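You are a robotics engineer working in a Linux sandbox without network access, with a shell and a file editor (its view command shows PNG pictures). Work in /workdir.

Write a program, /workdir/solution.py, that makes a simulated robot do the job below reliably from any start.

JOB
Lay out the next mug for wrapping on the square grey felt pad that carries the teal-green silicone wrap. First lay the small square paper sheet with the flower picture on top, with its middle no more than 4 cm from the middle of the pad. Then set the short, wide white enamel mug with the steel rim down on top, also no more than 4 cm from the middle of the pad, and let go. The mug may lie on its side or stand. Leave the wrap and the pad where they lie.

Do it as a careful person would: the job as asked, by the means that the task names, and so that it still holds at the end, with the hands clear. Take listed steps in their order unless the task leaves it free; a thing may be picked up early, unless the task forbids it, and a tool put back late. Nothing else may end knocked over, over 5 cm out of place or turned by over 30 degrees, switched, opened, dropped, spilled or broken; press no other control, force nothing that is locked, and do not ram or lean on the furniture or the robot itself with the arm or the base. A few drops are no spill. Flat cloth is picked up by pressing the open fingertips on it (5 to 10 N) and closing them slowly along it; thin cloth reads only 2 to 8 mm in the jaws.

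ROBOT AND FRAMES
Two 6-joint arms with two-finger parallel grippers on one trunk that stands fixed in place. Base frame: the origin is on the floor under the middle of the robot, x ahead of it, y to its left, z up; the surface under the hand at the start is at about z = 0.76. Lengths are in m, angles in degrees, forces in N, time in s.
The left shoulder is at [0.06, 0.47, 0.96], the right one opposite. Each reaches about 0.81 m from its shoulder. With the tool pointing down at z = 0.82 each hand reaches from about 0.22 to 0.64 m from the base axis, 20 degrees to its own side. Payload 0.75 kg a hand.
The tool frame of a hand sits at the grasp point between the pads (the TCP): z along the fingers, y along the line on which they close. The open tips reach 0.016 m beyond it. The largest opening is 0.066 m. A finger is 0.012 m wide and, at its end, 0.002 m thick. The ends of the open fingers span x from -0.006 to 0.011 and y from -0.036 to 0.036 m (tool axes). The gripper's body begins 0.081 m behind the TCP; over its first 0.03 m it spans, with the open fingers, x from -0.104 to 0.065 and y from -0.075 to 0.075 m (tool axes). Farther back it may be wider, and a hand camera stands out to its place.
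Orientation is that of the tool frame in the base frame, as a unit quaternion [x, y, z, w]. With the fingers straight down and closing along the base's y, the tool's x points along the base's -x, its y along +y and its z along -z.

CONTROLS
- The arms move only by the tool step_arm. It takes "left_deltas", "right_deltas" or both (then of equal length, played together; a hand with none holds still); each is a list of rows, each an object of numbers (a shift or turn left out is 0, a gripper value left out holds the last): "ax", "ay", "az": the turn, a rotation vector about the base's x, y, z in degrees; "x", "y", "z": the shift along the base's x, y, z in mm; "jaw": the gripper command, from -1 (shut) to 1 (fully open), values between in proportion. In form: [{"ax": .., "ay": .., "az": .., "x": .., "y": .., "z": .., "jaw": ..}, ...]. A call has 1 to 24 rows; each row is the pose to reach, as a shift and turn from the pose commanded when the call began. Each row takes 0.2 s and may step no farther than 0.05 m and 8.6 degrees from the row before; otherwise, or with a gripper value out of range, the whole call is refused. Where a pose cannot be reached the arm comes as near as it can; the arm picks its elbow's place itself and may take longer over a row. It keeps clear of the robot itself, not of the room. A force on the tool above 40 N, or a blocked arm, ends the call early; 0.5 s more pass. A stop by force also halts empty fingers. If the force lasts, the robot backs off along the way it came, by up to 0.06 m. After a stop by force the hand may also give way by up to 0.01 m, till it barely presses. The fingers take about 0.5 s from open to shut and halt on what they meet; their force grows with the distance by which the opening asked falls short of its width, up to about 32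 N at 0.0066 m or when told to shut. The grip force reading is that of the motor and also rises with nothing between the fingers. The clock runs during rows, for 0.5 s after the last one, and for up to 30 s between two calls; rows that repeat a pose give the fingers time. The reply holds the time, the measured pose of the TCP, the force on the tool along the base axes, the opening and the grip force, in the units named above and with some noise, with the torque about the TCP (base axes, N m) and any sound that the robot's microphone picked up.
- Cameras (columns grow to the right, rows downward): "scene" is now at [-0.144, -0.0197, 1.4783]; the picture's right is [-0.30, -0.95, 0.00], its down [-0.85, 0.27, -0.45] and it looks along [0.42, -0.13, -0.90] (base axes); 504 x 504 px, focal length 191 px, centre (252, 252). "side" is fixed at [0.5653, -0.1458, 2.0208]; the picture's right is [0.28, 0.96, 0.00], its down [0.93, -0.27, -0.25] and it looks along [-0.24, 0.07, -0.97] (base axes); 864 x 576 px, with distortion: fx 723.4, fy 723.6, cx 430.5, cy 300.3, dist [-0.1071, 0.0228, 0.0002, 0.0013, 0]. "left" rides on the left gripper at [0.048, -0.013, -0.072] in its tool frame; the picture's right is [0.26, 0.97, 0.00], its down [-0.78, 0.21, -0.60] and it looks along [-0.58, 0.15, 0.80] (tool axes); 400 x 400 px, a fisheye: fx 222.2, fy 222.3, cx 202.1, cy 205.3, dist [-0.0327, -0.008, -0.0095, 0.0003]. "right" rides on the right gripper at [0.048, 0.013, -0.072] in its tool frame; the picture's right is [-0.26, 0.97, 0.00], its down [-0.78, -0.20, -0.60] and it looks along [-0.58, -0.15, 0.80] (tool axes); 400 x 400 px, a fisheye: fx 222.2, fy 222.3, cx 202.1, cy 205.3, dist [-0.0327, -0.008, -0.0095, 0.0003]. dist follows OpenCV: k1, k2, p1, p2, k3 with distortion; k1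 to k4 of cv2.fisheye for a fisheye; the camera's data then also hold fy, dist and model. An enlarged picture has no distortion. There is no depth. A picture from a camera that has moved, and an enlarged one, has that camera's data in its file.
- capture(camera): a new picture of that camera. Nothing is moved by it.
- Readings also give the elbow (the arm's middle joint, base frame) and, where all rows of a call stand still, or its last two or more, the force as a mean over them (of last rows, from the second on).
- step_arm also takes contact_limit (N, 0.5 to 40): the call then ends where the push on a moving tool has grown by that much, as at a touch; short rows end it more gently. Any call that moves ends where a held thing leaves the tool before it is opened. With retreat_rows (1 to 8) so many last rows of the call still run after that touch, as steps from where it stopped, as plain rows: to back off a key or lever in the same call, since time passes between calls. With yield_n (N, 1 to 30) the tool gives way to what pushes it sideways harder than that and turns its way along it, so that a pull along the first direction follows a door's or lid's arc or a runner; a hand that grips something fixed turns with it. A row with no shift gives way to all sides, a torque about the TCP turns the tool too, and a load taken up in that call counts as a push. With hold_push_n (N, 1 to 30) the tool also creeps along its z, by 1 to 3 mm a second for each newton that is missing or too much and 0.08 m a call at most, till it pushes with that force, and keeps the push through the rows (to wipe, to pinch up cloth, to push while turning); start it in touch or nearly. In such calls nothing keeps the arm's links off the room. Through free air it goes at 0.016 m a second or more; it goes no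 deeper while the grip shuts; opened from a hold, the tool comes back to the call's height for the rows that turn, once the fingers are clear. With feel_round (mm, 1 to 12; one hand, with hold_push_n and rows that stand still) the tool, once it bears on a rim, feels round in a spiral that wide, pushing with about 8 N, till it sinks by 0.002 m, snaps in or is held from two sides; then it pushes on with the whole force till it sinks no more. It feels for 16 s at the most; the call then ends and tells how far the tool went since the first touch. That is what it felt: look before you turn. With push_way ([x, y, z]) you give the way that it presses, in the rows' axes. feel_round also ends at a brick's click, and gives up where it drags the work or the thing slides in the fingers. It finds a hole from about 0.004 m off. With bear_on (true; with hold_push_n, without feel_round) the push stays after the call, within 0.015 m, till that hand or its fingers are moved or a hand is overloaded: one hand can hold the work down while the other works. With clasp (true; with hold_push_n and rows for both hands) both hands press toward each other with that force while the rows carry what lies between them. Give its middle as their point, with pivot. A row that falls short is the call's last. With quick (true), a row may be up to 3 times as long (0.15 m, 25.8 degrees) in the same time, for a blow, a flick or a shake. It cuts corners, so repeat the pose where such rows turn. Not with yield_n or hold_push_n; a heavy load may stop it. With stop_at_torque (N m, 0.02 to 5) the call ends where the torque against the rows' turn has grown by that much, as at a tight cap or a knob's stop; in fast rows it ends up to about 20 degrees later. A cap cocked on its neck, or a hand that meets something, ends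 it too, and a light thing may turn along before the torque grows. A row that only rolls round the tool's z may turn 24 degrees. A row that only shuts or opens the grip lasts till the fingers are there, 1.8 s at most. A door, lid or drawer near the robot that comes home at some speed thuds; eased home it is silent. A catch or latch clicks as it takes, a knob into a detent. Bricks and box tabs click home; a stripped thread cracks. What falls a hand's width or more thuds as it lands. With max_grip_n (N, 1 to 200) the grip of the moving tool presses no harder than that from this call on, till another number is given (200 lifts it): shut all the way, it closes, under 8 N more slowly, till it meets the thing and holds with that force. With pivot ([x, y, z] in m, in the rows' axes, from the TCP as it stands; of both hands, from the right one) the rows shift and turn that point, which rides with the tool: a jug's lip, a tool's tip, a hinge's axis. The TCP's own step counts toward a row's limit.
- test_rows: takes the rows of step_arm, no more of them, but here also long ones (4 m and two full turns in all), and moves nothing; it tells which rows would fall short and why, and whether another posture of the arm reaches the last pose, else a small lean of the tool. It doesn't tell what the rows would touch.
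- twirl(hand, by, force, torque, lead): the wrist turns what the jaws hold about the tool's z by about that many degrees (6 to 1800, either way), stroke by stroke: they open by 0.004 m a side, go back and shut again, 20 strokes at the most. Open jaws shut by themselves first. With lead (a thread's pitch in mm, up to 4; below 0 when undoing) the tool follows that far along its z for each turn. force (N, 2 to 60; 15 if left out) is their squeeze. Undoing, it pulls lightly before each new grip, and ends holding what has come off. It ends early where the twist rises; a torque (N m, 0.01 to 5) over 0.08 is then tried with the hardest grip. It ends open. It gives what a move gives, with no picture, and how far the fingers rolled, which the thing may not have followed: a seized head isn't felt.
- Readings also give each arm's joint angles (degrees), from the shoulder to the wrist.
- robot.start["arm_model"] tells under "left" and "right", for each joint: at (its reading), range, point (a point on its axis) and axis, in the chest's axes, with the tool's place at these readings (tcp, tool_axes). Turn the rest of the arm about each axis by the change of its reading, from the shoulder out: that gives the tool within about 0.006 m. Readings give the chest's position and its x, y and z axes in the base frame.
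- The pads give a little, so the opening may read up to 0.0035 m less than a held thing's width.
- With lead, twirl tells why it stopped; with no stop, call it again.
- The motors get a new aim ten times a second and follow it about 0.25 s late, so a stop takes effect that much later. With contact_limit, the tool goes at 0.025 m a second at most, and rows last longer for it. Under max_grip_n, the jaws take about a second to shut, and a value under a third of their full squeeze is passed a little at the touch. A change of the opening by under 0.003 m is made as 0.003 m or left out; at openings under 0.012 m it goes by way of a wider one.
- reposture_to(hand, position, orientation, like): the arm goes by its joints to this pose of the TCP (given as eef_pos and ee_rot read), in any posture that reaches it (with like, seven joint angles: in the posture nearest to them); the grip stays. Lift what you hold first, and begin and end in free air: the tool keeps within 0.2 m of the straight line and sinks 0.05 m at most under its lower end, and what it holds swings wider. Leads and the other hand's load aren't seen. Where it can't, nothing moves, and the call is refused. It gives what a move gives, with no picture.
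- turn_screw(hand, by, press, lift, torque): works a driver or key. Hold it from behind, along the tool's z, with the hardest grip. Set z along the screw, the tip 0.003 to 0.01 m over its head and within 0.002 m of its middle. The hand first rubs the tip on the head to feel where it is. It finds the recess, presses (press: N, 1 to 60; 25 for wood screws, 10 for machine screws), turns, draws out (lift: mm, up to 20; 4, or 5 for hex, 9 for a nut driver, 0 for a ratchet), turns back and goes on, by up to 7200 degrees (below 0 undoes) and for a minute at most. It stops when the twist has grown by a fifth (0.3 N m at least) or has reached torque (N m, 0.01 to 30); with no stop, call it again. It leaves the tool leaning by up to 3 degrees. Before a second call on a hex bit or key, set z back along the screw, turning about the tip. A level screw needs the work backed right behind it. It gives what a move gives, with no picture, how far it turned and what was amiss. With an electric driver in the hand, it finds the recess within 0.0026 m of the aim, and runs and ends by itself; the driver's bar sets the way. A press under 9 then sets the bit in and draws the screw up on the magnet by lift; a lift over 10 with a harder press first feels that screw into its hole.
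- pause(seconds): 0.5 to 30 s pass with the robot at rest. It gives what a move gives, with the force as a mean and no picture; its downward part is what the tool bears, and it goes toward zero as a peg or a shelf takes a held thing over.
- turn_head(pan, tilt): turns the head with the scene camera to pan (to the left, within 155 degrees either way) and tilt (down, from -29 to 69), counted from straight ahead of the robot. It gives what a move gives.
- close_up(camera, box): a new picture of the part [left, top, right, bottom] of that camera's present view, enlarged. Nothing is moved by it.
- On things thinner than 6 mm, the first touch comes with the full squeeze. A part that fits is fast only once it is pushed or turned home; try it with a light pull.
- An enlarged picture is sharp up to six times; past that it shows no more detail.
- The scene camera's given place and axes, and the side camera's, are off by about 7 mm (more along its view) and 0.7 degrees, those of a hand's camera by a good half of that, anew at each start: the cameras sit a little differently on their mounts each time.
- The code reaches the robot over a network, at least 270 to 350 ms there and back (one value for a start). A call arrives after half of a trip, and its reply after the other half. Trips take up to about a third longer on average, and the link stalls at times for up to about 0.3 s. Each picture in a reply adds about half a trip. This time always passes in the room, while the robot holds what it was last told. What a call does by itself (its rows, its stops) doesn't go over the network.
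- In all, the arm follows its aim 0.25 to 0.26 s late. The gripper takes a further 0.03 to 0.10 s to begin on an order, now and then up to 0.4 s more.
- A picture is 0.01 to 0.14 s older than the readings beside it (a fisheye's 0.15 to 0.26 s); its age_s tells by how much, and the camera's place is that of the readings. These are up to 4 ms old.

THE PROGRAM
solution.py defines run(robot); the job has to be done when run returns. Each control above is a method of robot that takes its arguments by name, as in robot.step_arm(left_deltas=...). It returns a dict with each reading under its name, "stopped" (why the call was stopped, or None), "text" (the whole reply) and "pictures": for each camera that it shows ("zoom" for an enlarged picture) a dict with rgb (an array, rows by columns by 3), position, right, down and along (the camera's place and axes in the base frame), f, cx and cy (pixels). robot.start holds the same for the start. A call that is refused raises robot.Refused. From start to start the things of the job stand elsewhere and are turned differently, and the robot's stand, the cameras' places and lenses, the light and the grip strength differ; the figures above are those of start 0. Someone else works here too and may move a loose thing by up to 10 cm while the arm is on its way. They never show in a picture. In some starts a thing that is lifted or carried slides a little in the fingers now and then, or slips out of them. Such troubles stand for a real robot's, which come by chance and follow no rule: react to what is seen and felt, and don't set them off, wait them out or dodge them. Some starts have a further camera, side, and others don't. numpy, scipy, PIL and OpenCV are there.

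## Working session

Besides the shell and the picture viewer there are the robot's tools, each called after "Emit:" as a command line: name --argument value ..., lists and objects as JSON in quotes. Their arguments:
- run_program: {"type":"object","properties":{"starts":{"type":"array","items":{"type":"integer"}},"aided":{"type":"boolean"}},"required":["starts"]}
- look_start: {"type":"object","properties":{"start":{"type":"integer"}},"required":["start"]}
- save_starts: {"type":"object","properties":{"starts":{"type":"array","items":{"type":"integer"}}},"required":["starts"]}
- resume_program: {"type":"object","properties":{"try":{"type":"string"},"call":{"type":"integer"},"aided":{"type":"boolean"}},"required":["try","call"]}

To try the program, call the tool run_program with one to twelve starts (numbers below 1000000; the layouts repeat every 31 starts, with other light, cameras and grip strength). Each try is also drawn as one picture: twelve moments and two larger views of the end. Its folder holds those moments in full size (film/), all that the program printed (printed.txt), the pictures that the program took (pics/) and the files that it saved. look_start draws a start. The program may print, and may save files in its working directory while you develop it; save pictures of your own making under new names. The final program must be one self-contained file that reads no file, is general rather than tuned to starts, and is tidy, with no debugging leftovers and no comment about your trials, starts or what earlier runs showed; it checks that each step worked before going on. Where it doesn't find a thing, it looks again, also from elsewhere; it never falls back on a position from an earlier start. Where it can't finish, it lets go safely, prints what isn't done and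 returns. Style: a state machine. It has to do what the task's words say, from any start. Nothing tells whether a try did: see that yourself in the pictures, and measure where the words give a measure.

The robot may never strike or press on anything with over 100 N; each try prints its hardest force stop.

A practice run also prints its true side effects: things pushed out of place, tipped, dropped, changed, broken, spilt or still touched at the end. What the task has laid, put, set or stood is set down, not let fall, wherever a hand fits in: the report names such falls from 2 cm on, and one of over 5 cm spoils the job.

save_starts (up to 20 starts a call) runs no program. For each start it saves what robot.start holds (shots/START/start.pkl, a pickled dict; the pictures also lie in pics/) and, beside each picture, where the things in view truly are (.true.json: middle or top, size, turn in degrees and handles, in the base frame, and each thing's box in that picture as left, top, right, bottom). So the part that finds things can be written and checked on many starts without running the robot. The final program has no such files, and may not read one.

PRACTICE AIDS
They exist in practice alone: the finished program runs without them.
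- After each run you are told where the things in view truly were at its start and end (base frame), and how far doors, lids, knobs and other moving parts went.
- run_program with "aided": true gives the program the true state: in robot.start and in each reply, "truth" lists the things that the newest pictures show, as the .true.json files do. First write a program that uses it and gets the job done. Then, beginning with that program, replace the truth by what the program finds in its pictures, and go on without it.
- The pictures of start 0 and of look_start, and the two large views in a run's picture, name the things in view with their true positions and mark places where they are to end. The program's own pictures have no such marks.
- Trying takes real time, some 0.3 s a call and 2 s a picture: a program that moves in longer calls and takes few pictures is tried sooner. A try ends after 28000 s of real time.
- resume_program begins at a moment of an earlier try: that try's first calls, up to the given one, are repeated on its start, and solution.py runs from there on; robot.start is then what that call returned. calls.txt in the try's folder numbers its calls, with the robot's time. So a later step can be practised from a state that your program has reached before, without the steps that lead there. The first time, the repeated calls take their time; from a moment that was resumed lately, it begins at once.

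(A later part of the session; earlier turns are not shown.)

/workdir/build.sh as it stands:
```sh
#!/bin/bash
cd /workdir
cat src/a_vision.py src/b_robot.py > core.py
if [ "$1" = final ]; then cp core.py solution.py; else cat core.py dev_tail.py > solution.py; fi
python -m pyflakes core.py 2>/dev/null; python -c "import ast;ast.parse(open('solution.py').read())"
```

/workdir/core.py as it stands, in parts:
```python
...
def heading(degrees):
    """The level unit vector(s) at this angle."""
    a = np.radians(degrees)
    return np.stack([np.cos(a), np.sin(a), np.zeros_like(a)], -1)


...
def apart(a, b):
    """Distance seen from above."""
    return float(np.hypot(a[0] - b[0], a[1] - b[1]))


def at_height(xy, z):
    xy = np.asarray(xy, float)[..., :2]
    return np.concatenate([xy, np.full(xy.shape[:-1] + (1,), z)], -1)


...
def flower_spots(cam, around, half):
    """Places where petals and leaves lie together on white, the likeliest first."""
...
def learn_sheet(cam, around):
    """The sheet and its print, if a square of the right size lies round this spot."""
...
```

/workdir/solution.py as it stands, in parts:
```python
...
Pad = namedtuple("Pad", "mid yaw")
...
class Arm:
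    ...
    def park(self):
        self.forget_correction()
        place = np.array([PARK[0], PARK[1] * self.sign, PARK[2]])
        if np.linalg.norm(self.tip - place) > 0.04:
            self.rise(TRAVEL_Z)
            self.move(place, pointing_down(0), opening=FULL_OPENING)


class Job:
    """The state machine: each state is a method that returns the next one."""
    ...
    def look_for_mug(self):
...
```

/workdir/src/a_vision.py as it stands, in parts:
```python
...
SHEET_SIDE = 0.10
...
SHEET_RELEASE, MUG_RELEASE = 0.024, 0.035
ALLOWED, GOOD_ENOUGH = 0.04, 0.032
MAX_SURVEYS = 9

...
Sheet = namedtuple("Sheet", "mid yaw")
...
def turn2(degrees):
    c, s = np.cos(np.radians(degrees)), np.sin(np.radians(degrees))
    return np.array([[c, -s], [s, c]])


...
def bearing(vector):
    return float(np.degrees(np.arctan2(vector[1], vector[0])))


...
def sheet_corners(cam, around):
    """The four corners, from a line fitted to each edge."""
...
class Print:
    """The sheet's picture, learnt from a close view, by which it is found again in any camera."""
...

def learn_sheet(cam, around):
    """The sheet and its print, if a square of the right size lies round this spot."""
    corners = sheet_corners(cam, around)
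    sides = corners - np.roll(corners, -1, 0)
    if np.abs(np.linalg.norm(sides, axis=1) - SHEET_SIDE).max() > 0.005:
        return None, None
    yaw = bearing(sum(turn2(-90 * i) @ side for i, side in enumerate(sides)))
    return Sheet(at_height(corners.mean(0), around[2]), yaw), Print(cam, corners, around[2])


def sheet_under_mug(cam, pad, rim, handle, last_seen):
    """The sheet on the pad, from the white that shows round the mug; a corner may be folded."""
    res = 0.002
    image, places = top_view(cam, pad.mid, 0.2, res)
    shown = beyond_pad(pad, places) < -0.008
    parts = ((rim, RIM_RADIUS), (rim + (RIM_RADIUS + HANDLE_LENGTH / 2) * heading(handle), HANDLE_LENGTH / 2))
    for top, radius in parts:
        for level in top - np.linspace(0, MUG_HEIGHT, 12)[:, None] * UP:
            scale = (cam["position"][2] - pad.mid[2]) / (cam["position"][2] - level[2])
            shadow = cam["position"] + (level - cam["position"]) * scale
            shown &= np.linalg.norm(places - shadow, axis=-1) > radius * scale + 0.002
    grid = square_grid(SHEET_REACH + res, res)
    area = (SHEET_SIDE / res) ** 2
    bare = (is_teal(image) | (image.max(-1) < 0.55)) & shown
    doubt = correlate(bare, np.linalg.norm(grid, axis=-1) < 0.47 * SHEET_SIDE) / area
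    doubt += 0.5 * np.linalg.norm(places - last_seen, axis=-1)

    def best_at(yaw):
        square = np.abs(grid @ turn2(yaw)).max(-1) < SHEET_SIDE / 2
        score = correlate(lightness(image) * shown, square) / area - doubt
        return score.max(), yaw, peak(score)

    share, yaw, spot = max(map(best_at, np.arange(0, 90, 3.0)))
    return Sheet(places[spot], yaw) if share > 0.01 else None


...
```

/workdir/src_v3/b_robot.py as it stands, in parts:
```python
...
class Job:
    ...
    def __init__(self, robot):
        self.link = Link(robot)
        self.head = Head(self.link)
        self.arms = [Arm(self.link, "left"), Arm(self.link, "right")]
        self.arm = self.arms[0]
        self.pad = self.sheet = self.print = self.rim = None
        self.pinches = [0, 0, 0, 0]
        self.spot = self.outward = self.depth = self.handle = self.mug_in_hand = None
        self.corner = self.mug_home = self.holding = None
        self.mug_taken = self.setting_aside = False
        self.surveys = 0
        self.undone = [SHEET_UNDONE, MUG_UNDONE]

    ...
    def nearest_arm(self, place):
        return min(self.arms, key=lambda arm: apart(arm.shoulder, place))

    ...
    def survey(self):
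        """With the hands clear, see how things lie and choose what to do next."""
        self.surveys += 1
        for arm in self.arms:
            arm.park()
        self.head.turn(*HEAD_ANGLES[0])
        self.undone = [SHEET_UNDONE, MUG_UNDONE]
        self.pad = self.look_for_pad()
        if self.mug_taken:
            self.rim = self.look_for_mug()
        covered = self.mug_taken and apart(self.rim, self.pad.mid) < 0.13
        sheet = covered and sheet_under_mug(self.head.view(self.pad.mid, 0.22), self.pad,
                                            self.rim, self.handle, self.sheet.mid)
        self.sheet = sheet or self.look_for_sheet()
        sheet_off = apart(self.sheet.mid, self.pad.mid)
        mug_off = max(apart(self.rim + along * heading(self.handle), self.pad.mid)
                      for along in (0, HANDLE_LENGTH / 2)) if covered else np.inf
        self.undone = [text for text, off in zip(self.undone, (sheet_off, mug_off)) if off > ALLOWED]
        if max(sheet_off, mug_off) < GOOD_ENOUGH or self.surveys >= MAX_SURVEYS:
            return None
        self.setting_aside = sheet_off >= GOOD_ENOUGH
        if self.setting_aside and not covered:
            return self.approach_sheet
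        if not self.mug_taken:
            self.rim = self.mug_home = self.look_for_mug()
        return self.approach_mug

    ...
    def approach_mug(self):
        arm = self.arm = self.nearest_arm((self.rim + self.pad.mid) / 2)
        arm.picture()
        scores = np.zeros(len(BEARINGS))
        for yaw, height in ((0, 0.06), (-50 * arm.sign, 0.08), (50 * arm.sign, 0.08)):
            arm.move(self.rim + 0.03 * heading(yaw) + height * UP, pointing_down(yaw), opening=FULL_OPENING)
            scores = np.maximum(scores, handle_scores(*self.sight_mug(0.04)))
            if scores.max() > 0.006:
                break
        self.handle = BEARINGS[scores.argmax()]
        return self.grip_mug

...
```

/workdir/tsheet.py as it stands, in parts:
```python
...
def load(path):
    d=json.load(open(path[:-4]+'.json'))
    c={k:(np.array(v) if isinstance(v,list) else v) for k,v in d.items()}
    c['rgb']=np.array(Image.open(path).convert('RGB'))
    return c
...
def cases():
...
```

```bash
cd /workdir && cat > tsheet3.py <<'E'
import sys; sys.argv=['x','core']
from tsheet import *
import core as m, fv2
def one(a):
    s,r,z=a
    mid=np.array([0.42,0.28,0.76])
    wide=load(z[2]); c=load(z[3])
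    sp=m.flower_spots(wide,mid,0.36)[0]
    good=fv2.learn_sheet(c,m.at_height(sp,0.761))[0]
    out=[s]
    rng=np.random.default_rng(s)
    for spot in [sp]+[sp+0.045*m.heading(rng.uniform(0,360)) for _ in range(3)]+([fv2.flower_spots(wide,mid,0.36)[0]] if s in (3018,2028,2030) else []):
        sh,pr=fv2.learn_sheet(c,m.at_height(spot,0.761))
        if sh is None: out.append('-'); continue
        margin=np.abs(pr.grid).max(-1)>0.0455
        t=np.linalg.norm(pr.tint,axis=-1)[margin]
        out.append('%2.0fmm:%.3f'%(m.apart(sh.mid,good.mid)*1000,(t>0.04).mean()))
    return out
if __name__=='__main__':
    from multiprocessing import Pool
    with Pool(2) as p:
        for o in p.map(one,list(cases())): print(*o)
E
python tsheet3.py | column -c 200
```

```text
bash: column: command not found
Exception ignored on flushing sys.stdout:
BrokenPipeError: [Errno 32] Broken pipe
```

```bash
cd /workdir && python tsheet3.py > /tmp/o.txt; paste - - < /tmp/o.txt
```

```text
3026  0mm:0.004 19mm:0.079 11mm:0.011 19mm:0.082	3021  0mm:0.003 22mm:0.066 11mm:0.004 18mm:0.054
3019  0mm:0.003 25mm:0.044 20mm:0.083 33mm:0.008	3018  0mm:0.003 24mm:0.043 - 18mm:0.048 26mm:0.024
3017  0mm:0.003 - 42mm:0.005 26mm:0.044	3016  0mm:0.003 19mm:0.085 25mm:0.049 -
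3015  0mm:0.003 11mm:0.004 21mm:0.050 11mm:0.004	3014  0mm:0.003 23mm:0.047 11mm:0.004 20mm:0.054
3013  0mm:0.003 12mm:0.007 20mm:0.059 25mm:0.042	3011  0mm:0.003 - 25mm:0.048 13mm:0.051
3010  0mm:0.003 - 21mm:0.049 30mm:0.010	3009  0mm:0.003 14mm:0.125 - 18mm:0.083
30  0mm:0.004 - 24mm:0.044  9mm:0.003	2022  0mm:0.003 21mm:0.051  7mm:0.004 18mm:0.023
2044  0mm:0.003 24mm:0.050 20mm:0.083 -	2040  0mm:0.003 30mm:0.015 40mm:0.000 10mm:0.003
2037  0mm:0.003 - -  0mm:0.004	2033  0mm:0.003  8mm:0.004 - -
2032  0mm:0.003 25mm:0.041 - -	2031  0mm:0.004 21mm:0.061 24mm:0.043  9mm:0.004
2030  0mm:0.003 16mm:0.022 19mm:0.083 16mm:0.117 16mm:0.119	2028  0mm:0.003 - - - 15mm:0.126
2020  0mm:0.003 25mm:0.048 24mm:0.052 22mm:0.083	2016  0mm:0.003 12mm:0.006 17mm:0.049 21mm:0.052
2015  0mm:0.003 25mm:0.047 21mm:0.051 21mm:0.082	42  0mm:0.004 - 30mm:0.006 -
41  0mm:0.003 - - 10mm:0.028	40  0mm:0.003 18mm:0.088 - 11mm:0.006
39  0mm:0.003 29mm:0.005 29mm:0.012 10mm:0.030	37  0mm:0.003 19mm:0.087 - 11mm:0.003
36  0mm:0.003 - - -	35  0mm:0.003 17mm:0.058 24mm:0.046  7mm:0.003
34  0mm:0.003 - - 21mm:0.049	33  0mm:0.003 24mm:0.047 24mm:0.047  8mm:0.003
32  0mm:0.003 13mm:0.047 22mm:0.051 16mm:0.018	29  0mm:0.003 10mm:0.003 32mm:0.007 30mm:0.006
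28  0mm:0.003 - - -	27  0mm:0.004 15mm:0.128 20mm:0.052 10mm:0.035
26  0mm:0.003 33mm:0.009 - -	25  0mm:0.003 13mm:0.049 - 21mm:0.051
24  0mm:0.003 20mm:0.049 18mm:0.027 24mm:0.043	23  0mm:0.004 18mm:0.090 - 13mm:0.040
22  0mm:0.004 - 21mm:0.057  8mm:0.004	1023  0mm:0.003 19mm:0.051  3mm:0.003  3mm:0.003
1022  0mm:0.003 -  8mm:0.004 21mm:0.060	1021  0mm:0.003 16mm:0.013 - 13mm:0.006
1018  0mm:0.003 21mm:0.051 25mm:0.045 40mm:0.000	1017  0mm:0.003  6mm:0.004 31mm:0.015 12mm:0.003
1015  0mm:0.003 14mm:0.040 18mm:0.032 -	1020  0mm:0.003 23mm:0.051 -  9mm:0.007
1019  0mm:0.004 - - 30mm:0.008	1016  0mm:0.003 21mm:0.054 26mm:0.049 -
21  0mm:0.003 - - -	20  0mm:0.003 21mm:0.049 -  2mm:0.002
19  0mm:0.003 21mm:0.051  8mm:0.003 19mm:0.066	18  0mm:0.003 16mm:0.027 21mm:0.103 -
17  0mm:0.003 41mm:0.000 11mm:0.034 31mm:0.008	16  0mm:0.003 25mm:0.043 23mm:0.045  6mm:0.004
15  0mm:0.003 16mm:0.129 19mm:0.090 18mm:0.057	14  0mm:0.003 - 15mm:0.015 -
13  0mm:0.003 15mm:0.128 15mm:0.128 -	12  0mm:0.004 21mm:0.051 11mm:0.001 -
11  0mm:0.003  0mm:0.002 33mm:0.009 23mm:0.052	10  0mm:0.004 13mm:0.006 21mm:0.064 16mm:0.127
9  0mm:0.004 15mm:0.127 21mm:0.064 -	8  0mm:0.003 20mm:0.050 12mm:0.009 20mm:0.052
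6  0mm:0.003 32mm:0.005 18mm:0.059 -	5  0mm:0.003 26mm:0.045 - 31mm:0.007
4  0mm:0.002 11mm:0.002 32mm:0.009 18mm:0.074	3  0mm:0.003  9mm:0.007 20mm:0.049 19mm:0.084
2  0mm:0.003 21mm:0.051 21mm:0.051 17mm:0.098	1  0mm:0.003 25mm:0.048 11mm:0.008 14mm:0.045
```

```bash
cd /workdir && python - <<'E'
s=open('tsheet3.py').read()
s=s.replace("""        out.append('%2.0fmm:%.3f'%(m.apart(sh.mid,good.mid)*1000,(t>0.04).mean()))""","""        ink=np.linalg.norm(pr.tint,axis=-1)>0.04
        out.append('%2.0f:%4.1f'%(m.apart(sh.mid,good.mid)*1000,1000*np.linalg.norm(pr.grid[ink].mean(0))))""")
open('tsheet3.py','w').write(s)
E
python tsheet3.py > /tmp/o.txt; paste - - - < /tmp/o.txt
```

```text
3026  0: 6.1 19:11.8 11:16.7 19:11.9	3021  0: 6.0 22:14.0 11:16.1 18:12.5	3019  0: 6.1 25:16.6 20:12.6 33:22.7
3018  0: 6.1 24:16.7 - 18:11.6 26:13.5	3017  0: 6.0 - 42:23.5 26:17.7	3016  0: 6.1 19:11.8 25:16.1 -
3015  0: 6.0 11:16.4 21:13.5 11:16.3	3014  0: 5.9 23:15.5 11:16.1 20:14.3	3013  0: 6.2 12:17.2 20:14.4 25:16.8
3011  0: 6.0 - 25:16.6 13: 8.9	3010  0: 6.1 - 21:13.3 30:20.8	3009  0: 6.3 14:13.6 - 18:11.1
30  0: 6.1 - 24:16.7  9:13.9	2022  0: 6.0 21:13.7  7:12.3 18:12.6	2044  0: 6.0 24:16.1 20:12.3 -
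2040  0: 6.1 30:15.4 40:21.1 10:15.1	2037  0: 5.7 - -  0: 5.9	2033  0: 5.9  8:13.2 - -
2032  0: 5.9 25:16.7 - -	2031  0: 6.0 21:14.9 24:16.2  9:14.1	2030  0: 6.3 16:10.7 19:12.0 16:14.6 16:14.6
2028  0: 6.1 - - - 15:14.8	2020  0: 6.0 25:17.3 24:16.5 22:14.3	2016  0: 5.9 12:17.3 17:10.2 21:13.6
2015  0: 5.9 25:17.4 21:13.4 21:13.2	42  0: 5.9 - 30:21.1 -	41  0: 6.2 - - 10: 8.2
40  0: 6.0 18:11.4 - 11:16.7	39  0: 6.0 29:20.6 29:19.4 10: 8.1	37  0: 6.0 19:12.6 - 11:16.4
36  0: 6.2 - - -	35  0: 6.1 17:10.5 24:15.8  7:12.7	34  0: 6.2 - - 21:13.2
33  0: 5.9 24:15.5 24:15.4  8:12.7	32  0: 5.9 13: 8.8 22:15.5 16:10.5	29  0: 6.1 10:15.4 32:22.2 30:21.1
28  0: 6.0 - - -	27  0: 6.2 15:14.1 20:12.8 10: 7.1	26  0: 5.9 33:23.0 - -
25  0: 6.0 13: 8.6 - 21:12.9	24  0: 6.2 20:13.1 18:12.8 24:16.8	23  0: 6.2 18:12.1 - 13: 7.9
22  0: 6.1 - 21:13.3  8:13.6	1023  0: 6.0 19:11.9  3: 8.5  3: 8.6	1022  0: 6.0 -  8:13.6 21:13.9
1021  0: 6.3 16: 9.9 - 13:17.6	1018  0: 6.2 21:14.6 25:16.7 40:22.0	1017  0: 6.1  6:11.2 31:15.4 12:16.9
1015  0: 6.0 14: 8.9 18:12.7 -	1020  0: 6.2 23:16.4 -  9:14.5	1019  0: 5.9 - - 30:20.4
1016  0: 6.1 21:13.2 26:17.2 -	21  0: 5.9 - - -	20  0: 6.2 21:13.5 -  2: 8.0
19  0: 6.0 21:14.4  8:13.1 19:11.1	18  0: 6.1 16:11.2 21: 7.1 -	17  0: 6.1 41:22.4 11: 8.9 31:21.8
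16  0: 6.1 25:16.6 23:14.7  6:11.5	15  0: 6.2 16:14.7 19:12.5 18:10.6	14  0: 5.9 - 15: 8.1 -
13  0: 6.1 15:14.4 15:14.4 -	12  0: 6.1 21:13.3 11:16.2 -	11  0: 5.9  0: 6.0 33:22.1 23:15.0
10  0: 6.1 13:17.7 21:13.3 16:14.6	9  0: 6.0 15:14.1 21:13.4 -	8  0: 5.9 20:12.9 12:17.0 20:13.0
6  0: 6.1 32:22.0 18:10.8 -	5  0: 6.0 26:13.0 - 31:21.1	4  0: 6.0 11:16.0 32:22.7 18:23.0
3  0: 6.1  9:15.1 20:12.9 19:13.3	2  0: 6.1 21:13.5 21:13.4 17:12.3	1  0: 5.9 25:16.6 11:16.4 14: 8.9
```

```bash
cd /workdir && python - <<'E'
p='src/a_vision.py'
s=open(p).read()
old=s[s.index('def learn_sheet'):s.index('def sheet_under_mug')]
new='''def learn_sheet(cam, around):
    """The sheet and its print, if a square of the right size lies round the print at this spot."""
    corners = sheet_corners(cam, around)
    sides = corners - np.roll(corners, -1, 0)
    if np.abs(np.linalg.norm(sides, axis=1) - SHEET_SIDE).max() > 0.005:
        return None, None
    learnt = Print(cam, corners, around[2])
    inked = learnt.grid[np.linalg.norm(learnt.tint, axis=-1) > 0.04]
    if len(inked) == 0 or np.linalg.norm(inked.mean(0)) > 0.01:
        return None, None
    yaw = bearing(sum(turn2(-90 * i) @ side for i, side in enumerate(sides)))
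    return Sheet(at_height(corners.mean(0), around[2]), yaw), learnt


'''
s=s.replace(old,new)
s=s.replace("""ALLOWED, GOOD_ENOUGH = 0.04, 0.032
MAX_SURVEYS = 9""","""ALLOWED, GOOD_ENOUGH, WELL_LAID = 0.04, 0.034, 0.027
MAX_SURVEYS = 12""")
open(p,'w').write(s)
p='src/b_robot.py'
s=open(p).read()
old=s[s.index('        if max(sheet_off, mug_off) < GOOD_ENOUGH or'):s.index('        if not self.mug_taken:\n            self.rim = self.mug_home')]
new='''        # The bare sheet is the surer sight, so the mug is taken off again for its sake only once.
        self.sheet_bared = self.sheet_bared or (self.setting_aside and not covered)
        self.setting_aside = covered and sheet_off > GOOD_ENOUGH and not self.sheet_bared
        if (mug_off < GOOD_ENOUGH and not self.setting_aside) or self.surveys >= MAX_SURVEYS:
            return None
        if sheet_off > WELL_LAID and not covered:
            return self.approach_sheet
'''
s=s.replace(old,new)
s=s.replace("self.mug_taken = self.setting_aside = False","self.mug_taken = self.setting_aside = self.sheet_bared = False")
s=s.replace("""        arm = self.arm = self.nearest_arm((self.rim + self.pad.mid) / 2)
""","""        goal = self.mug_home if self.setting_aside else self.pad.mid
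        arm = self.arm = self.nearest_arm((self.rim + goal) / 2)
""")
open(p,'w').write(s)
E
./build.sh final; python tsheet.py core | awk '{print}' | paste - - - ; cat dev_tail.py; cat dev_drop.py; cat summ.py
```

```text
2015 0 1 [-9. -0.] [-4. -1.]	1023 0 1 [-4. -1.] [ 2. -1.]	2016 1 1 [-6. -1.] [-1. -1.]
32 1 1 [-4. -3.] [ 0. -3.]	1 1 1 [-5.  1.] [0. 0.]	3009 2 1 [-3.  3.] [3. 2.]
33 2 1 [-2.  4.] [4. 3.]	2 2 1 [-6.  1.] [ 0. -1.]	3010 3 1 [-4. -3.] [ 1. -3.]
34 3 1 [1. 4.] [7. 3.]	3 3 1 [-9. -2.] [-4. -3.]	3011 4 1 [-11.   3.] [-6.  3.]
35 4 1 [-16.   5.] [-9.  6.]	4 4 1 [-5.  1.] [0. 1.]	2020 5 1 [-5. -4.] [-0. -4.]
36 5 1 [-6. -1.] [-0. -2.]	5 5 1 [-7.  2.] [-2.  0.]	3013 6 1 [-6. -1.] [ 0. -3.]
37 6 1 [-6.  1.] [-1.  1.]	6 6 1 [-11.   3.] [-4.  1.]	3014 7 1 [-5. -7.] [ 3. -4.]
2022 7 1 [-7. -6.] [-1. -7.]	3015 8 1 [-6. -2.] [-1. -3.]	39 8 1 [-9. -2.] [-2. -3.]
8 8 1 [-8. -3.] [-2. -4.]	3016 9 1 [5. 0.] [13.  3.]	40 9 1 [-6. -0.] [-1. -1.]
9 9 1 [2. 5.] [9. 4.]	3017 10 1 [-7. -6.] [-1. -6.]	41 10 1 [-9.  2.] [-2.  1.]
10 10 1 [-5.  1.] [ 1. -1.]	3018 11 1 [-7. -2.] [-1. -3.]	42 11 1 [-9. -4.] [-1. -1.]
11 11 1 [-14.   0.] [-4.  3.]	3019 12 1 [-0.  2.] [5. 2.]	12 12 1 [-3. -1.] [ 2. -1.]
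2028 13 1 [-7. -1.] [-0. -4.]	13 13 1 [-3.  1.] [2. 0.]	3021 14 1 [-10.   3.] [-3.  3.]
14 14 1 [-15.  -5.] [-7. -2.]	2030 15 1 [-8.  3.] [-2.  2.]	15 15 1 [-10.   2.] [-3.  1.]
2031 16 1 [-2.  0.] [ 3. -1.]	16 16 1 [-6.  2.] [1. 1.]	2032 17 1 [-5.  2.] [1. 2.]
17 17 1 [-4. -5.] [ 4. -3.]	2033 18 1 [-4.  2.] [1. 1.]	18 18 1 [-3.  3.] [1. 3.]
3026 19 1 [-8.  2.] [-2.  2.]	19 19 1 [-9.  5.] [-3.  5.]	20 20 1 [-13.   2.] [-6.  1.]
21 21 1 [-6.  2.] [-0.  2.]	2037 22 1 [-12.  -3.] [-2. -1.]	22 22 1 [-5. -2.] [ 1. -2.]
23 23 1 [-5.  4.] [-1.  3.]	1015 23 1 [-5. -2.] [ 1. -3.]	24 24 1 [-5. -1.] [ 1. -3.]
1016 24 1 [-11.  -2.] [-1. -0.]	2040 25 1 [-6. -1.] [ 2. -1.]	25 25 1 [-6.  2.] [-1.  1.]
1017 25 1 [-1. -3.] [ 5. -4.]	26 26 1 [-6. -5.] [ 3. -3.]	1018 26 1 [-5.  2.] [1. 1.]
27 27 1 [-8.  1.] [-2.  0.]	1019 27 1 [-10.  -2.] [-1. -0.]	28 28 1 [-1. -0.] [7. 2.]
1020 28 1 [-4. -0.] [ 1. -0.]	2044 29 1 [-1.  3.] [4. 2.]	29 29 1 [-8. -0.] [2. 2.]
1021 29 1 [-1. -2.] [ 5. -3.]	30 30 1 [-10.   1.] [-3. -1.]	1022 30 1 [-8.  6.] [-2.  5.]


# ---- DEV LOGGING
import sys as _sys, time as _time, pickle as _pk
_T={}
_log=open('log.txt','w',buffering=1)
def _L(*a): print(*a,file=_log)
_r=lambda v,n=3:np.round(np.asarray(v,float),n).tolist()
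_call=Link.call
def _c(self,control,**k):
    self.n=getattr(self,'n',0)+1
    rep=_call(self,control,**k)
    for t in (rep.get('truth') or {}).get('things',[]) if isinstance(rep.get('truth'),dict) else (rep.get('truth') or []): _T[t['name']]=t
    st=self.readings
    if control=='step_arm':
        h='left' if 'left_deltas' in k else 'right'; rows=k[h+'_deltas']
        _L(f'  {self.n} t{st["t"]} {h} n{len(rows)}',{a:round(b,1) for a,b in rows[-1].items() if abs(b)>0.05},{a:b for a,b in k.items() if 'deltas' not in a} or '','->',st[h+'_eef_pos'],'F',st[h+'_ft_force'],'op',st[h+'_opening'],st[h+'_finger_force'],rep['stopped'] or '',[l for l in rep['text'].split('\n') if 'sound' in l or 'hear' in l] or '')
    elif control in('capture','close_up'):
        s=_T.get('coaster transfer sheet');m=_T.get('enamel mug');p=_T.get('pressing pad')
        _L(f'  {self.n} t{st["t"]} {control} {k.get("camera")}',*([] if not s else ['S',s['centre'],[round(q[2]*1000)-761 for q in s['own_corners']],s['lies_open']]),*([] if not m else ['M',m['centre'],m['yaw'],m['tilt']]),*([] if not p else ['P',p['centre']]))
        _pk.dump(({a:b for a,b in st.items() if a not in('pictures','arm_model')},dict(_T)),open(f'r{self.n:03d}.pkl','wb'))
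    return rep
Link.call=_c
def _fmt(o):
    if isinstance(o,np.ndarray): return str(_r(o,4)) if o.size<10 else 'arr'
    if isinstance(o,(tuple,list)): return '('+', '.join(map(_fmt,o))+')'
    if isinstance(o,(float,np.floating)): return f'{o:.4f}'
    if isinstance(o,dict): return 'cam'
    return getattr(o,'__name__',None) or str(o)[:30]
def _trace(owner,name,post=None):
    fn=owner[name] if isinstance(owner,dict) else getattr(owner,name)
    def w(*a,**k):
        t=_time.time()
        try: o=fn(*a,**k)
        except Setback as e: _L('!!',name,e); raise
        _L('*',name,'->',_fmt(o),f'{_time.time()-t:.1f}s',post(*a) if post else ''); return o
    w.__name__=name
    if isinstance(owner,dict): owner[name]=w
    else: setattr(owner,name,w)
for _n in ('find_pad','flower_spots','learn_sheet','rim_from_hand','sheet_under_mug','fingers_offset'): _trace(globals(),_n)
_trace(Print,'find')
_a=lambda j,*x:f'tip {_r(j.arm.tip,4)} err {_r(j.arm.shift_error,4)} {_r(j.arm.turn_error.as_rotvec(degrees=True),1)}'
_trace(Job,'sight_sheet',lambda j,*x:_a(j)+f' corner {SHEET_REACH-(j.arm.tip-j.sheet.mid)@j.outward+j.arm.opening/2:.4f} lat {(j.arm.tip-j.sheet.mid)@np.cross(UP,j.outward):.4f} roll {np.degrees(np.arcsin(j.arm.rot.apply([0,0,1])@-j.outward)):.1f}')
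_trace(Job,'sight_mug',_a); _trace(Job,'check_hold',lambda j:str(_r(j.mug_in_hand,4)))
_hs=handle_scores
def handle_scores(c,r):
    s=_hs(c,r);_L('* handle_scores ->',BEARINGS[s.argmax()],round(1000*s.max(),1));return s
for _n in [n for n in vars(Job) if n.startswith(('look_at_mug','survey','recover','approach','pinch','slide','lift','lay','grip','carry','set_'))]: _trace(Job,_n)

# ---- EXPERIMENT: let the sheet go in the first carry
import os as _os
def _claim(name,L):
    for i,e in enumerate(L):
        try: _os.mkdir(f'/workdir/claims/{name}_{i}'); print('EXP',e); return e
        except FileExistsError: pass
_lay=Job.lay_sheet
def lay_sheet(self):
    if not getattr(self,'_dropped',0):
        self._dropped=1; f=_claim(NAME,FR); arm=self.arm
        goal=at_height(self.pad.mid+self.outward*0.03,SHEET_CARRY_Z)
        arm.move(arm.tip+(goal-arm.tip)*f,step=0.02); arm.ease_jaws(0.014,2)
        self.holding=None; raise Setback('dropped on purpose')
    return _lay(self)
Job.lay_sheet=lay_sheet
Job.approach_mug=lambda self:None
import sys,glob,re,pickle,numpy as np
for r in sorted(glob.glob(f'runs/{sys.argv[1]}_*'),key=lambda s:int(s.split('start')[1])):
    L=open(r+'/log.txt').read().split('\n')
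    P=[l for l in L if ' P [' in l and ' S [' in l and ' M [' in l]
    def g(l,k): return np.array(eval(re.search(' '+k+r' (\[[^\]]*\])',l).group(1)))
    a,b=P[0],P[-1]
    ev=[l[:70] for l in L if l.startswith('!!') and not l.startswith(('!! sight','!! check','!! look'))]
    d=lambda x,y:round(100*np.hypot(*(x-y)[:2]),1)
    print(r[5:],'S',d(g(b,'S'),g(b,'P')),'M',d(g(b,'M'),g(b,'P')),'Pmove',d(g(a,'P'),g(b,'P')),re.search(r' S \[[^\]]*\] (\[[^\]]*\] \S+)',b).group(1),'tilt',b.split(' P ')[0].split()[-1],ev)
```

```bash
cd /workdir && cat > dev_aside.py <<'E'

# ---- EXPERIMENT: lay the sheet 5 cm off and set the mug on it anyway
import os as _os
def _claim(name,L):
    for i,e in enumerate(L):
        try: _os.mkdir(f'/workdir/claims/{name}_{i}'); print('EXP',e); return e
        except FileExistsError: pass
_lay=Job.lay_sheet
def lay_sheet(self):
    if getattr(self,'_off',0): return _lay(self)
    self._off=1; a=_claim(NAME,FR); true=self.pad
    self.look_at_pad=lambda m:Pad(true.mid+0.052*heading(a),true.yaw)
    _lay(self); del self.look_at_pad; self.pad=true; self.sheet=Sheet(true.mid,self.sheet.yaw)
    self.arm.park(); self.rim=self.mug_home=self.look_for_mug()
    return self.approach_mug
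Job.lay_sheet=lay_sheet
E
./build.sh; (echo 'NAME="a1";FR=[90,-90,180,20]'; cat dev_aside.py) >> solution.py
```

```text
(no output)
```

Emit:
run_program --starts '[3018,2028,2030,27]' --aided true

```text
start 3018: the program ran to its end; ended at 132 s after 93 calls; force stops 0; side effects: none; picture: runs/030_start3018/film.png
truly, at the start (base frame, m): coaster transfer sheet middle [0.4, 0.26, 0.761], its own corners [[0.447, 0.312, 0.762], [0.453, 0.213, 0.761], [0.353, 0.207, 0.762], [0.348, 0.307, 0.762]], 100% lying open; pressing pad middle [0.335, 0.044, 0.766], turned 8.0 degrees; enamel mug middle [0.381, -0.334, 0.799], turned -62.0 degrees; teal silicone wrap hasp middle [0.444, 0.06, 0.786], turned to 124.1 degrees (shut 0.0, open -80.0); teal silicone wrap middle [0.335, 0.044, 0.774], its own corners [[0.241, -0.03, 0.778], [0.447, 0.001, 0.778], [0.429, 0.118, 0.778], [0.223, 0.087, 0.778]], 100% lying open; teal silicone wrap latch bar middle [0.445, 0.061, 0.776], turned 9.0 degrees; teal silicone wrap hook bar middle [0.222, 0.027, 0.776], turned 9.0 degrees; tumbler lid middle [0.592, 0.138, 0.768], turned -70.0 degrees; butcher paper sheet middle [0.59, -0.166, 0.76], its own corners [[0.572, -0.017, 0.76], [0.47, -0.257, 0.761], [0.609, -0.315, 0.761], [0.71, -0.076, 0.76]], 100% lying open; button guard middle [0.77, 0.23, 0.956], slid to 0.0 (shut 0.0, open 0.022); basket release button middle [0.771, 0.231, 0.95], slid to -0.0 (shut 0.0, open 0.005)
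truly, at the end (base frame, m): coaster transfer sheet middle [0.323, 0.047, 0.775], its own corners [[0.383, 0.085, 0.776], [0.361, -0.012, 0.776], [0.264, 0.009, 0.776], [0.294, 0.094, 0.778]], 100% lying open; pressing pad middle [0.335, 0.044, 0.766], turned 8.0 degrees; enamel mug middle [0.33, 0.04, 0.813], turned -58.0 degrees; coaster blank middle [0.58, -0.57, 0.762], turned -84.0 degrees; oven glove middle [0.342, 0.821, 0.774], turned -86.0 degrees; tape drum middle [0.647, 0.65, 0.825], turned to -0.0 degrees (shut 0.0, open 360.0); narrow heat tape roll middle [0.645, 0.652, 0.824], turned 43.0 degrees; trivet middle [0.63, -0.42, 0.769], turned -85.0 degrees; tape dispenser middle [0.634, 0.638, 0.801], turned 43.0 degrees
truly, parts that move: teal silicone wrap hasp turns from 0 (shut) to -80 (open) degrees: 124.1 at the start, 124.1 to 124.2 on the way, 124.2 at the end; button guard slides from 0 (shut) to 22 (open) mm: 0 at the start, 0 to 0 on the way, 0 at the end; basket release button slides from 0 (shut) to 5 (open) mm: -0 at the start, -0 to -0 on the way, -0 at the end; tape drum turns from 0 (shut) to 360 (open) degrees: -0 at the start, -0 to -0 on the way, -0 at the end; air fryer drawer slides from 0 (shut) to 235 (open) mm: 0 at the start, 0 to 0 on the way, 0 at the end
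EXP 180
grip_mug: the mug has moved
Done.

start 2028: the program ran to its end; ended at 228 s after 148 calls; force stops 0; side effects: none; picture: runs/030_start2028/film.png
truly, at the start (base frame, m): coaster transfer sheet middle [0.45, 0.16, 0.761], its own corners [[0.497, 0.212, 0.762], [0.503, 0.113, 0.761], [0.403, 0.107, 0.762], [0.398, 0.207, 0.762]], 100% lying open; pressing pad middle [0.39, -0.066, 0.766], turned 111.0 degrees; enamel mug middle [0.37, -0.3, 0.799], turned 162.0 degrees; teal silicone wrap hook bar middle [0.433, -0.172, 0.776], turned 112.0 degrees; teal silicone wrap hasp middle [0.348, 0.036, 0.786], turned to 124.1 degrees (shut 0.0, open -80.0); teal silicone wrap latch bar middle [0.348, 0.037, 0.776], turned 112.0 degrees; teal silicone wrap middle [0.39, -0.066, 0.774], its own corners [[0.484, -0.139, 0.778], [0.405, 0.053, 0.778], [0.295, 0.008, 0.778], [0.374, -0.185, 0.778]], 100% lying open; butcher paper sheet middle [0.64, -0.266, 0.76], its own corners [[0.622, -0.117, 0.76], [0.52, -0.357, 0.761], [0.658, -0.415, 0.761], [0.76, -0.176, 0.76]], 100% lying open
truly, at the end (base frame, m): coaster transfer sheet middle [0.394, -0.068, 0.775], its own corners [[0.461, -0.045, 0.776], [0.416, -0.135, 0.775], [0.327, -0.09, 0.775], [0.375, -0.013, 0.776]], 100% lying open; pressing pad middle [0.39, -0.066, 0.766], turned 111.0 degrees; enamel mug middle [0.377, -0.069, 0.813], turned 169.0 degrees; oven glove middle [0.392, 0.721, 0.774], turned -86.0 degrees; coaster blank middle [0.63, -0.67, 0.762], turned -84.0 degrees; narrow heat tape roll middle [0.695, 0.552, 0.824], turned 43.0 degrees; tape drum middle [0.697, 0.55, 0.825], turned to -0.0 degrees (shut 0.0, open 360.0); trivet middle [0.68,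 -0.52, 0.769], turned -85.0 degrees; tape dispenser middle [0.684, 0.538, 0.801], turned 43.0 degrees; teal silicone wrap hook bar middle [0.433, -0.172, 0.776], turned 112.0 degrees
truly, parts that move: teal silicone wrap hasp turns from 0 (shut) to -80 (open) degrees: 124.1 at the start, 124.1 to 124.2 on the way, 124.2 at the end; tape drum turns from 0 (shut) to 360 (open) degrees: -0 at the start, -0 to -0 on the way, -0 at the end; basket release button slides from 0 (shut) to 5 (open) mm: -0 at the start, -0 to -0 on the way, -0 at the end; button guard slides from 0 (shut) to 22 (open) mm: 0 at the start, 0 to 0 on the way, 0 at the end
EXP 20
Done.

start 2030: the program ran to its end; ended at 216 s after 147 calls; force stops 0; side effects: none; picture: runs/030_start2030/film.png
truly, at the start (base frame, m): coaster transfer sheet middle [0.45, 0.16, 0.761], its own corners [[0.497, 0.212, 0.762], [0.503, 0.113, 0.761], [0.403, 0.107, 0.762], [0.398, 0.207, 0.762]], 100% lying open; pressing pad middle [0.357, -0.037, 0.766], turned -90.0 degrees; enamel mug middle [0.426, -0.334, 0.799], turned -33.0 degrees; teal silicone wrap hasp middle [0.359, -0.147, 0.786], turned to 124.0 degrees (shut 0.0, open -80.0); teal silicone wrap latch bar middle [0.359, -0.148, 0.776], turned -89.0 degrees; teal silicone wrap hook bar middle [0.355, 0.077, 0.776], turned -89.0 degrees; teal silicone wrap middle [0.357, -0.037, 0.774], its own corners [[0.296, 0.066, 0.778], [0.299, -0.142, 0.778], [0.418, -0.14, 0.778], [0.415, 0.068, 0.778]], 100% lying open; butcher paper sheet middle [0.64, -0.266, 0.76], its own corners [[0.622, -0.117, 0.76], [0.52, -0.357, 0.761], [0.658, -0.415, 0.761], [0.76, -0.176, 0.76]], 100% lying open; tumbler lid middle [0.642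, 0.038, 0.768], turned -70.0 degrees
truly, at the end (base frame, m): coaster transfer sheet middle [0.36, -0.05, 0.775], its own corners [[0.419, -0.01, 0.776], [0.4, -0.109, 0.776], [0.302, -0.09, 0.775], [0.329, -0.004, 0.774]], 100% lying open; pressing pad middle [0.357, -0.037, 0.766], turned -90.0 degrees; enamel mug middle [0.364, -0.04, 0.813], turned -14.0 degrees; oven glove middle [0.392, 0.721, 0.774], turned -86.0 degrees; narrow heat tape roll middle [0.695, 0.552, 0.824], turned 43.0 degrees; tape drum middle [0.697, 0.55, 0.825], turned to -0.0 degrees (shut 0.0, open 360.0); coaster blank middle [0.63, -0.67, 0.762], turned -84.0 degrees; trivet middle [0.68, -0.52, 0.769], turned -85.0 degrees; tape dispenser middle [0.684, 0.538, 0.801], turned 43.0 degrees; teal silicone wrap hasp middle [0.359, -0.147, 0.786], turned to 124.2 degrees (shut 0.0, open -80.0)
truly, parts that move: teal silicone wrap hasp turns from 0 (shut) to -80 (open) degrees: 124 at the start, 124 to 124.2 on the way, 124.2 at the end; tape drum turns from 0 (shut) to 360 (open) degrees: -0 at the start, -0 to -0 on the way, -0 at the end; basket release button slides from 0 (shut) to 5 (open) mm: -0 at the start, -0 to -0 on the way, -0 at the end; button guard slides from 0 (shut) to 22 (open) mm: 0 at the start, 0 to 0 on the way, 0 at the end; air fryer drawer slides from 0 (shut) to 235 (open) mm: 0 at the start, 0 to 0 on the way, 0 at the end
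EXP -90
Done.

start 27: the program ran to its end; ended at 212 s after 144 calls; force stops 0; side effects: none; picture: runs/030_start27/film.png
truly, at the start (base frame, m): coaster transfer sheet middle [0.45, 0.21, 0.761], its own corners [[0.497, 0.262, 0.762], [0.503, 0.163, 0.761], [0.403, 0.157, 0.762], [0.397, 0.257, 0.762]], 100% lying open; pressing pad middle [0.36, 0.019, 0.766], turned 88.0 degrees; enamel mug middle [0.383, -0.308, 0.799], turned 51.0 degrees; teal silicone wrap hasp middle [0.362, 0.129, 0.786], turned to 124.0 degrees (shut 0.0, open -80.0); teal silicone wrap latch bar middle [0.362, 0.13, 0.776], turned 89.0 degrees; teal silicone wrap hook bar middle [0.357, -0.095, 0.776], turned 89.0 degrees; teal silicone wrap middle [0.36, 0.019, 0.774], its own corners [[0.417, -0.086, 0.778], [0.422, 0.122, 0.778], [0.303, 0.124, 0.778], [0.298, -0.084, 0.778]], 100% lying open; tumbler lid middle [0.642, 0.088, 0.768], turned -70.0 degrees
truly, at the end (base frame, m): coaster transfer sheet middle [0.358, 0.032, 0.775], its own corners [[0.419, 0.068, 0.777], [0.394, -0.029, 0.776], [0.297, -0.003, 0.774], [0.33, 0.08, 0.778]], 100% lying open; pressing pad middle [0.36, 0.019, 0.766], turned 88.0 degrees; enamel mug middle [0.354, 0.029, 0.813], turned 45.0 degrees; oven glove middle [0.392, 0.771, 0.774], turned -86.0 degrees; coaster blank middle [0.63, -0.62, 0.762], turned -84.0 degrees; narrow heat tape roll middle [0.695, 0.603, 0.824], turned 43.0 degrees; tape drum middle [0.697, 0.6, 0.825], turned to -0.0 degrees (shut 0.0, open 360.0); trivet middle [0.68, -0.47, 0.769], turned -85.0 degrees; tape dispenser middle [0.684, 0.588, 0.801], turned 43.0 degrees
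truly, parts that move: teal silicone wrap hasp turns from 0 (shut) to -80 (open) degrees: 124 at the start, 124 to 124.3 on the way, 124.3 at the end; tape drum turns from 0 (shut) to 360 (open) degrees: -0 at the start, -0 to -0 on the way, -0 at the end; basket release button slides from 0 (shut) to 5 (open) mm: -0 at the start, -0 to -0 on the way, -0 at the end; air fryer drawer slides from 0 (shut) to 235 (open) mm: 0 at the start, 0 to 0 on the way, 0 at the end
EXP 90
Done.
```

```bash
cd /workdir && ./build.sh final && cp solution.py final_v3.py && awk 'length>110' solution.py | wc -l && wc -l solution.py && python -c "print([(s,s%31) for s in range(4030,4066)])"
```

```text
0
1034 solution.py
[(4030, 0), (4031, 1), (4032, 2), (4033, 3), (4034, 4), (4035, 5), (4036, 6), (4037, 7), (4038, 8), (4039, 9), (4040, 10), (4041, 11), (4042, 12), (4043, 13), (4044, 14), (4045, 15), (4046, 16), (4047, 17), (4048, 18), (4049, 19), (4050, 20), (4051, 21), (4052, 22), (4053, 23), (4054, 24), (4055, 25), (4056, 26), (4057, 27), (4058, 28), (4059, 29), (4060, 30), (4061, 0), (4062, 1), (4063, 2), (4064, 3), (4065, 4)]
```

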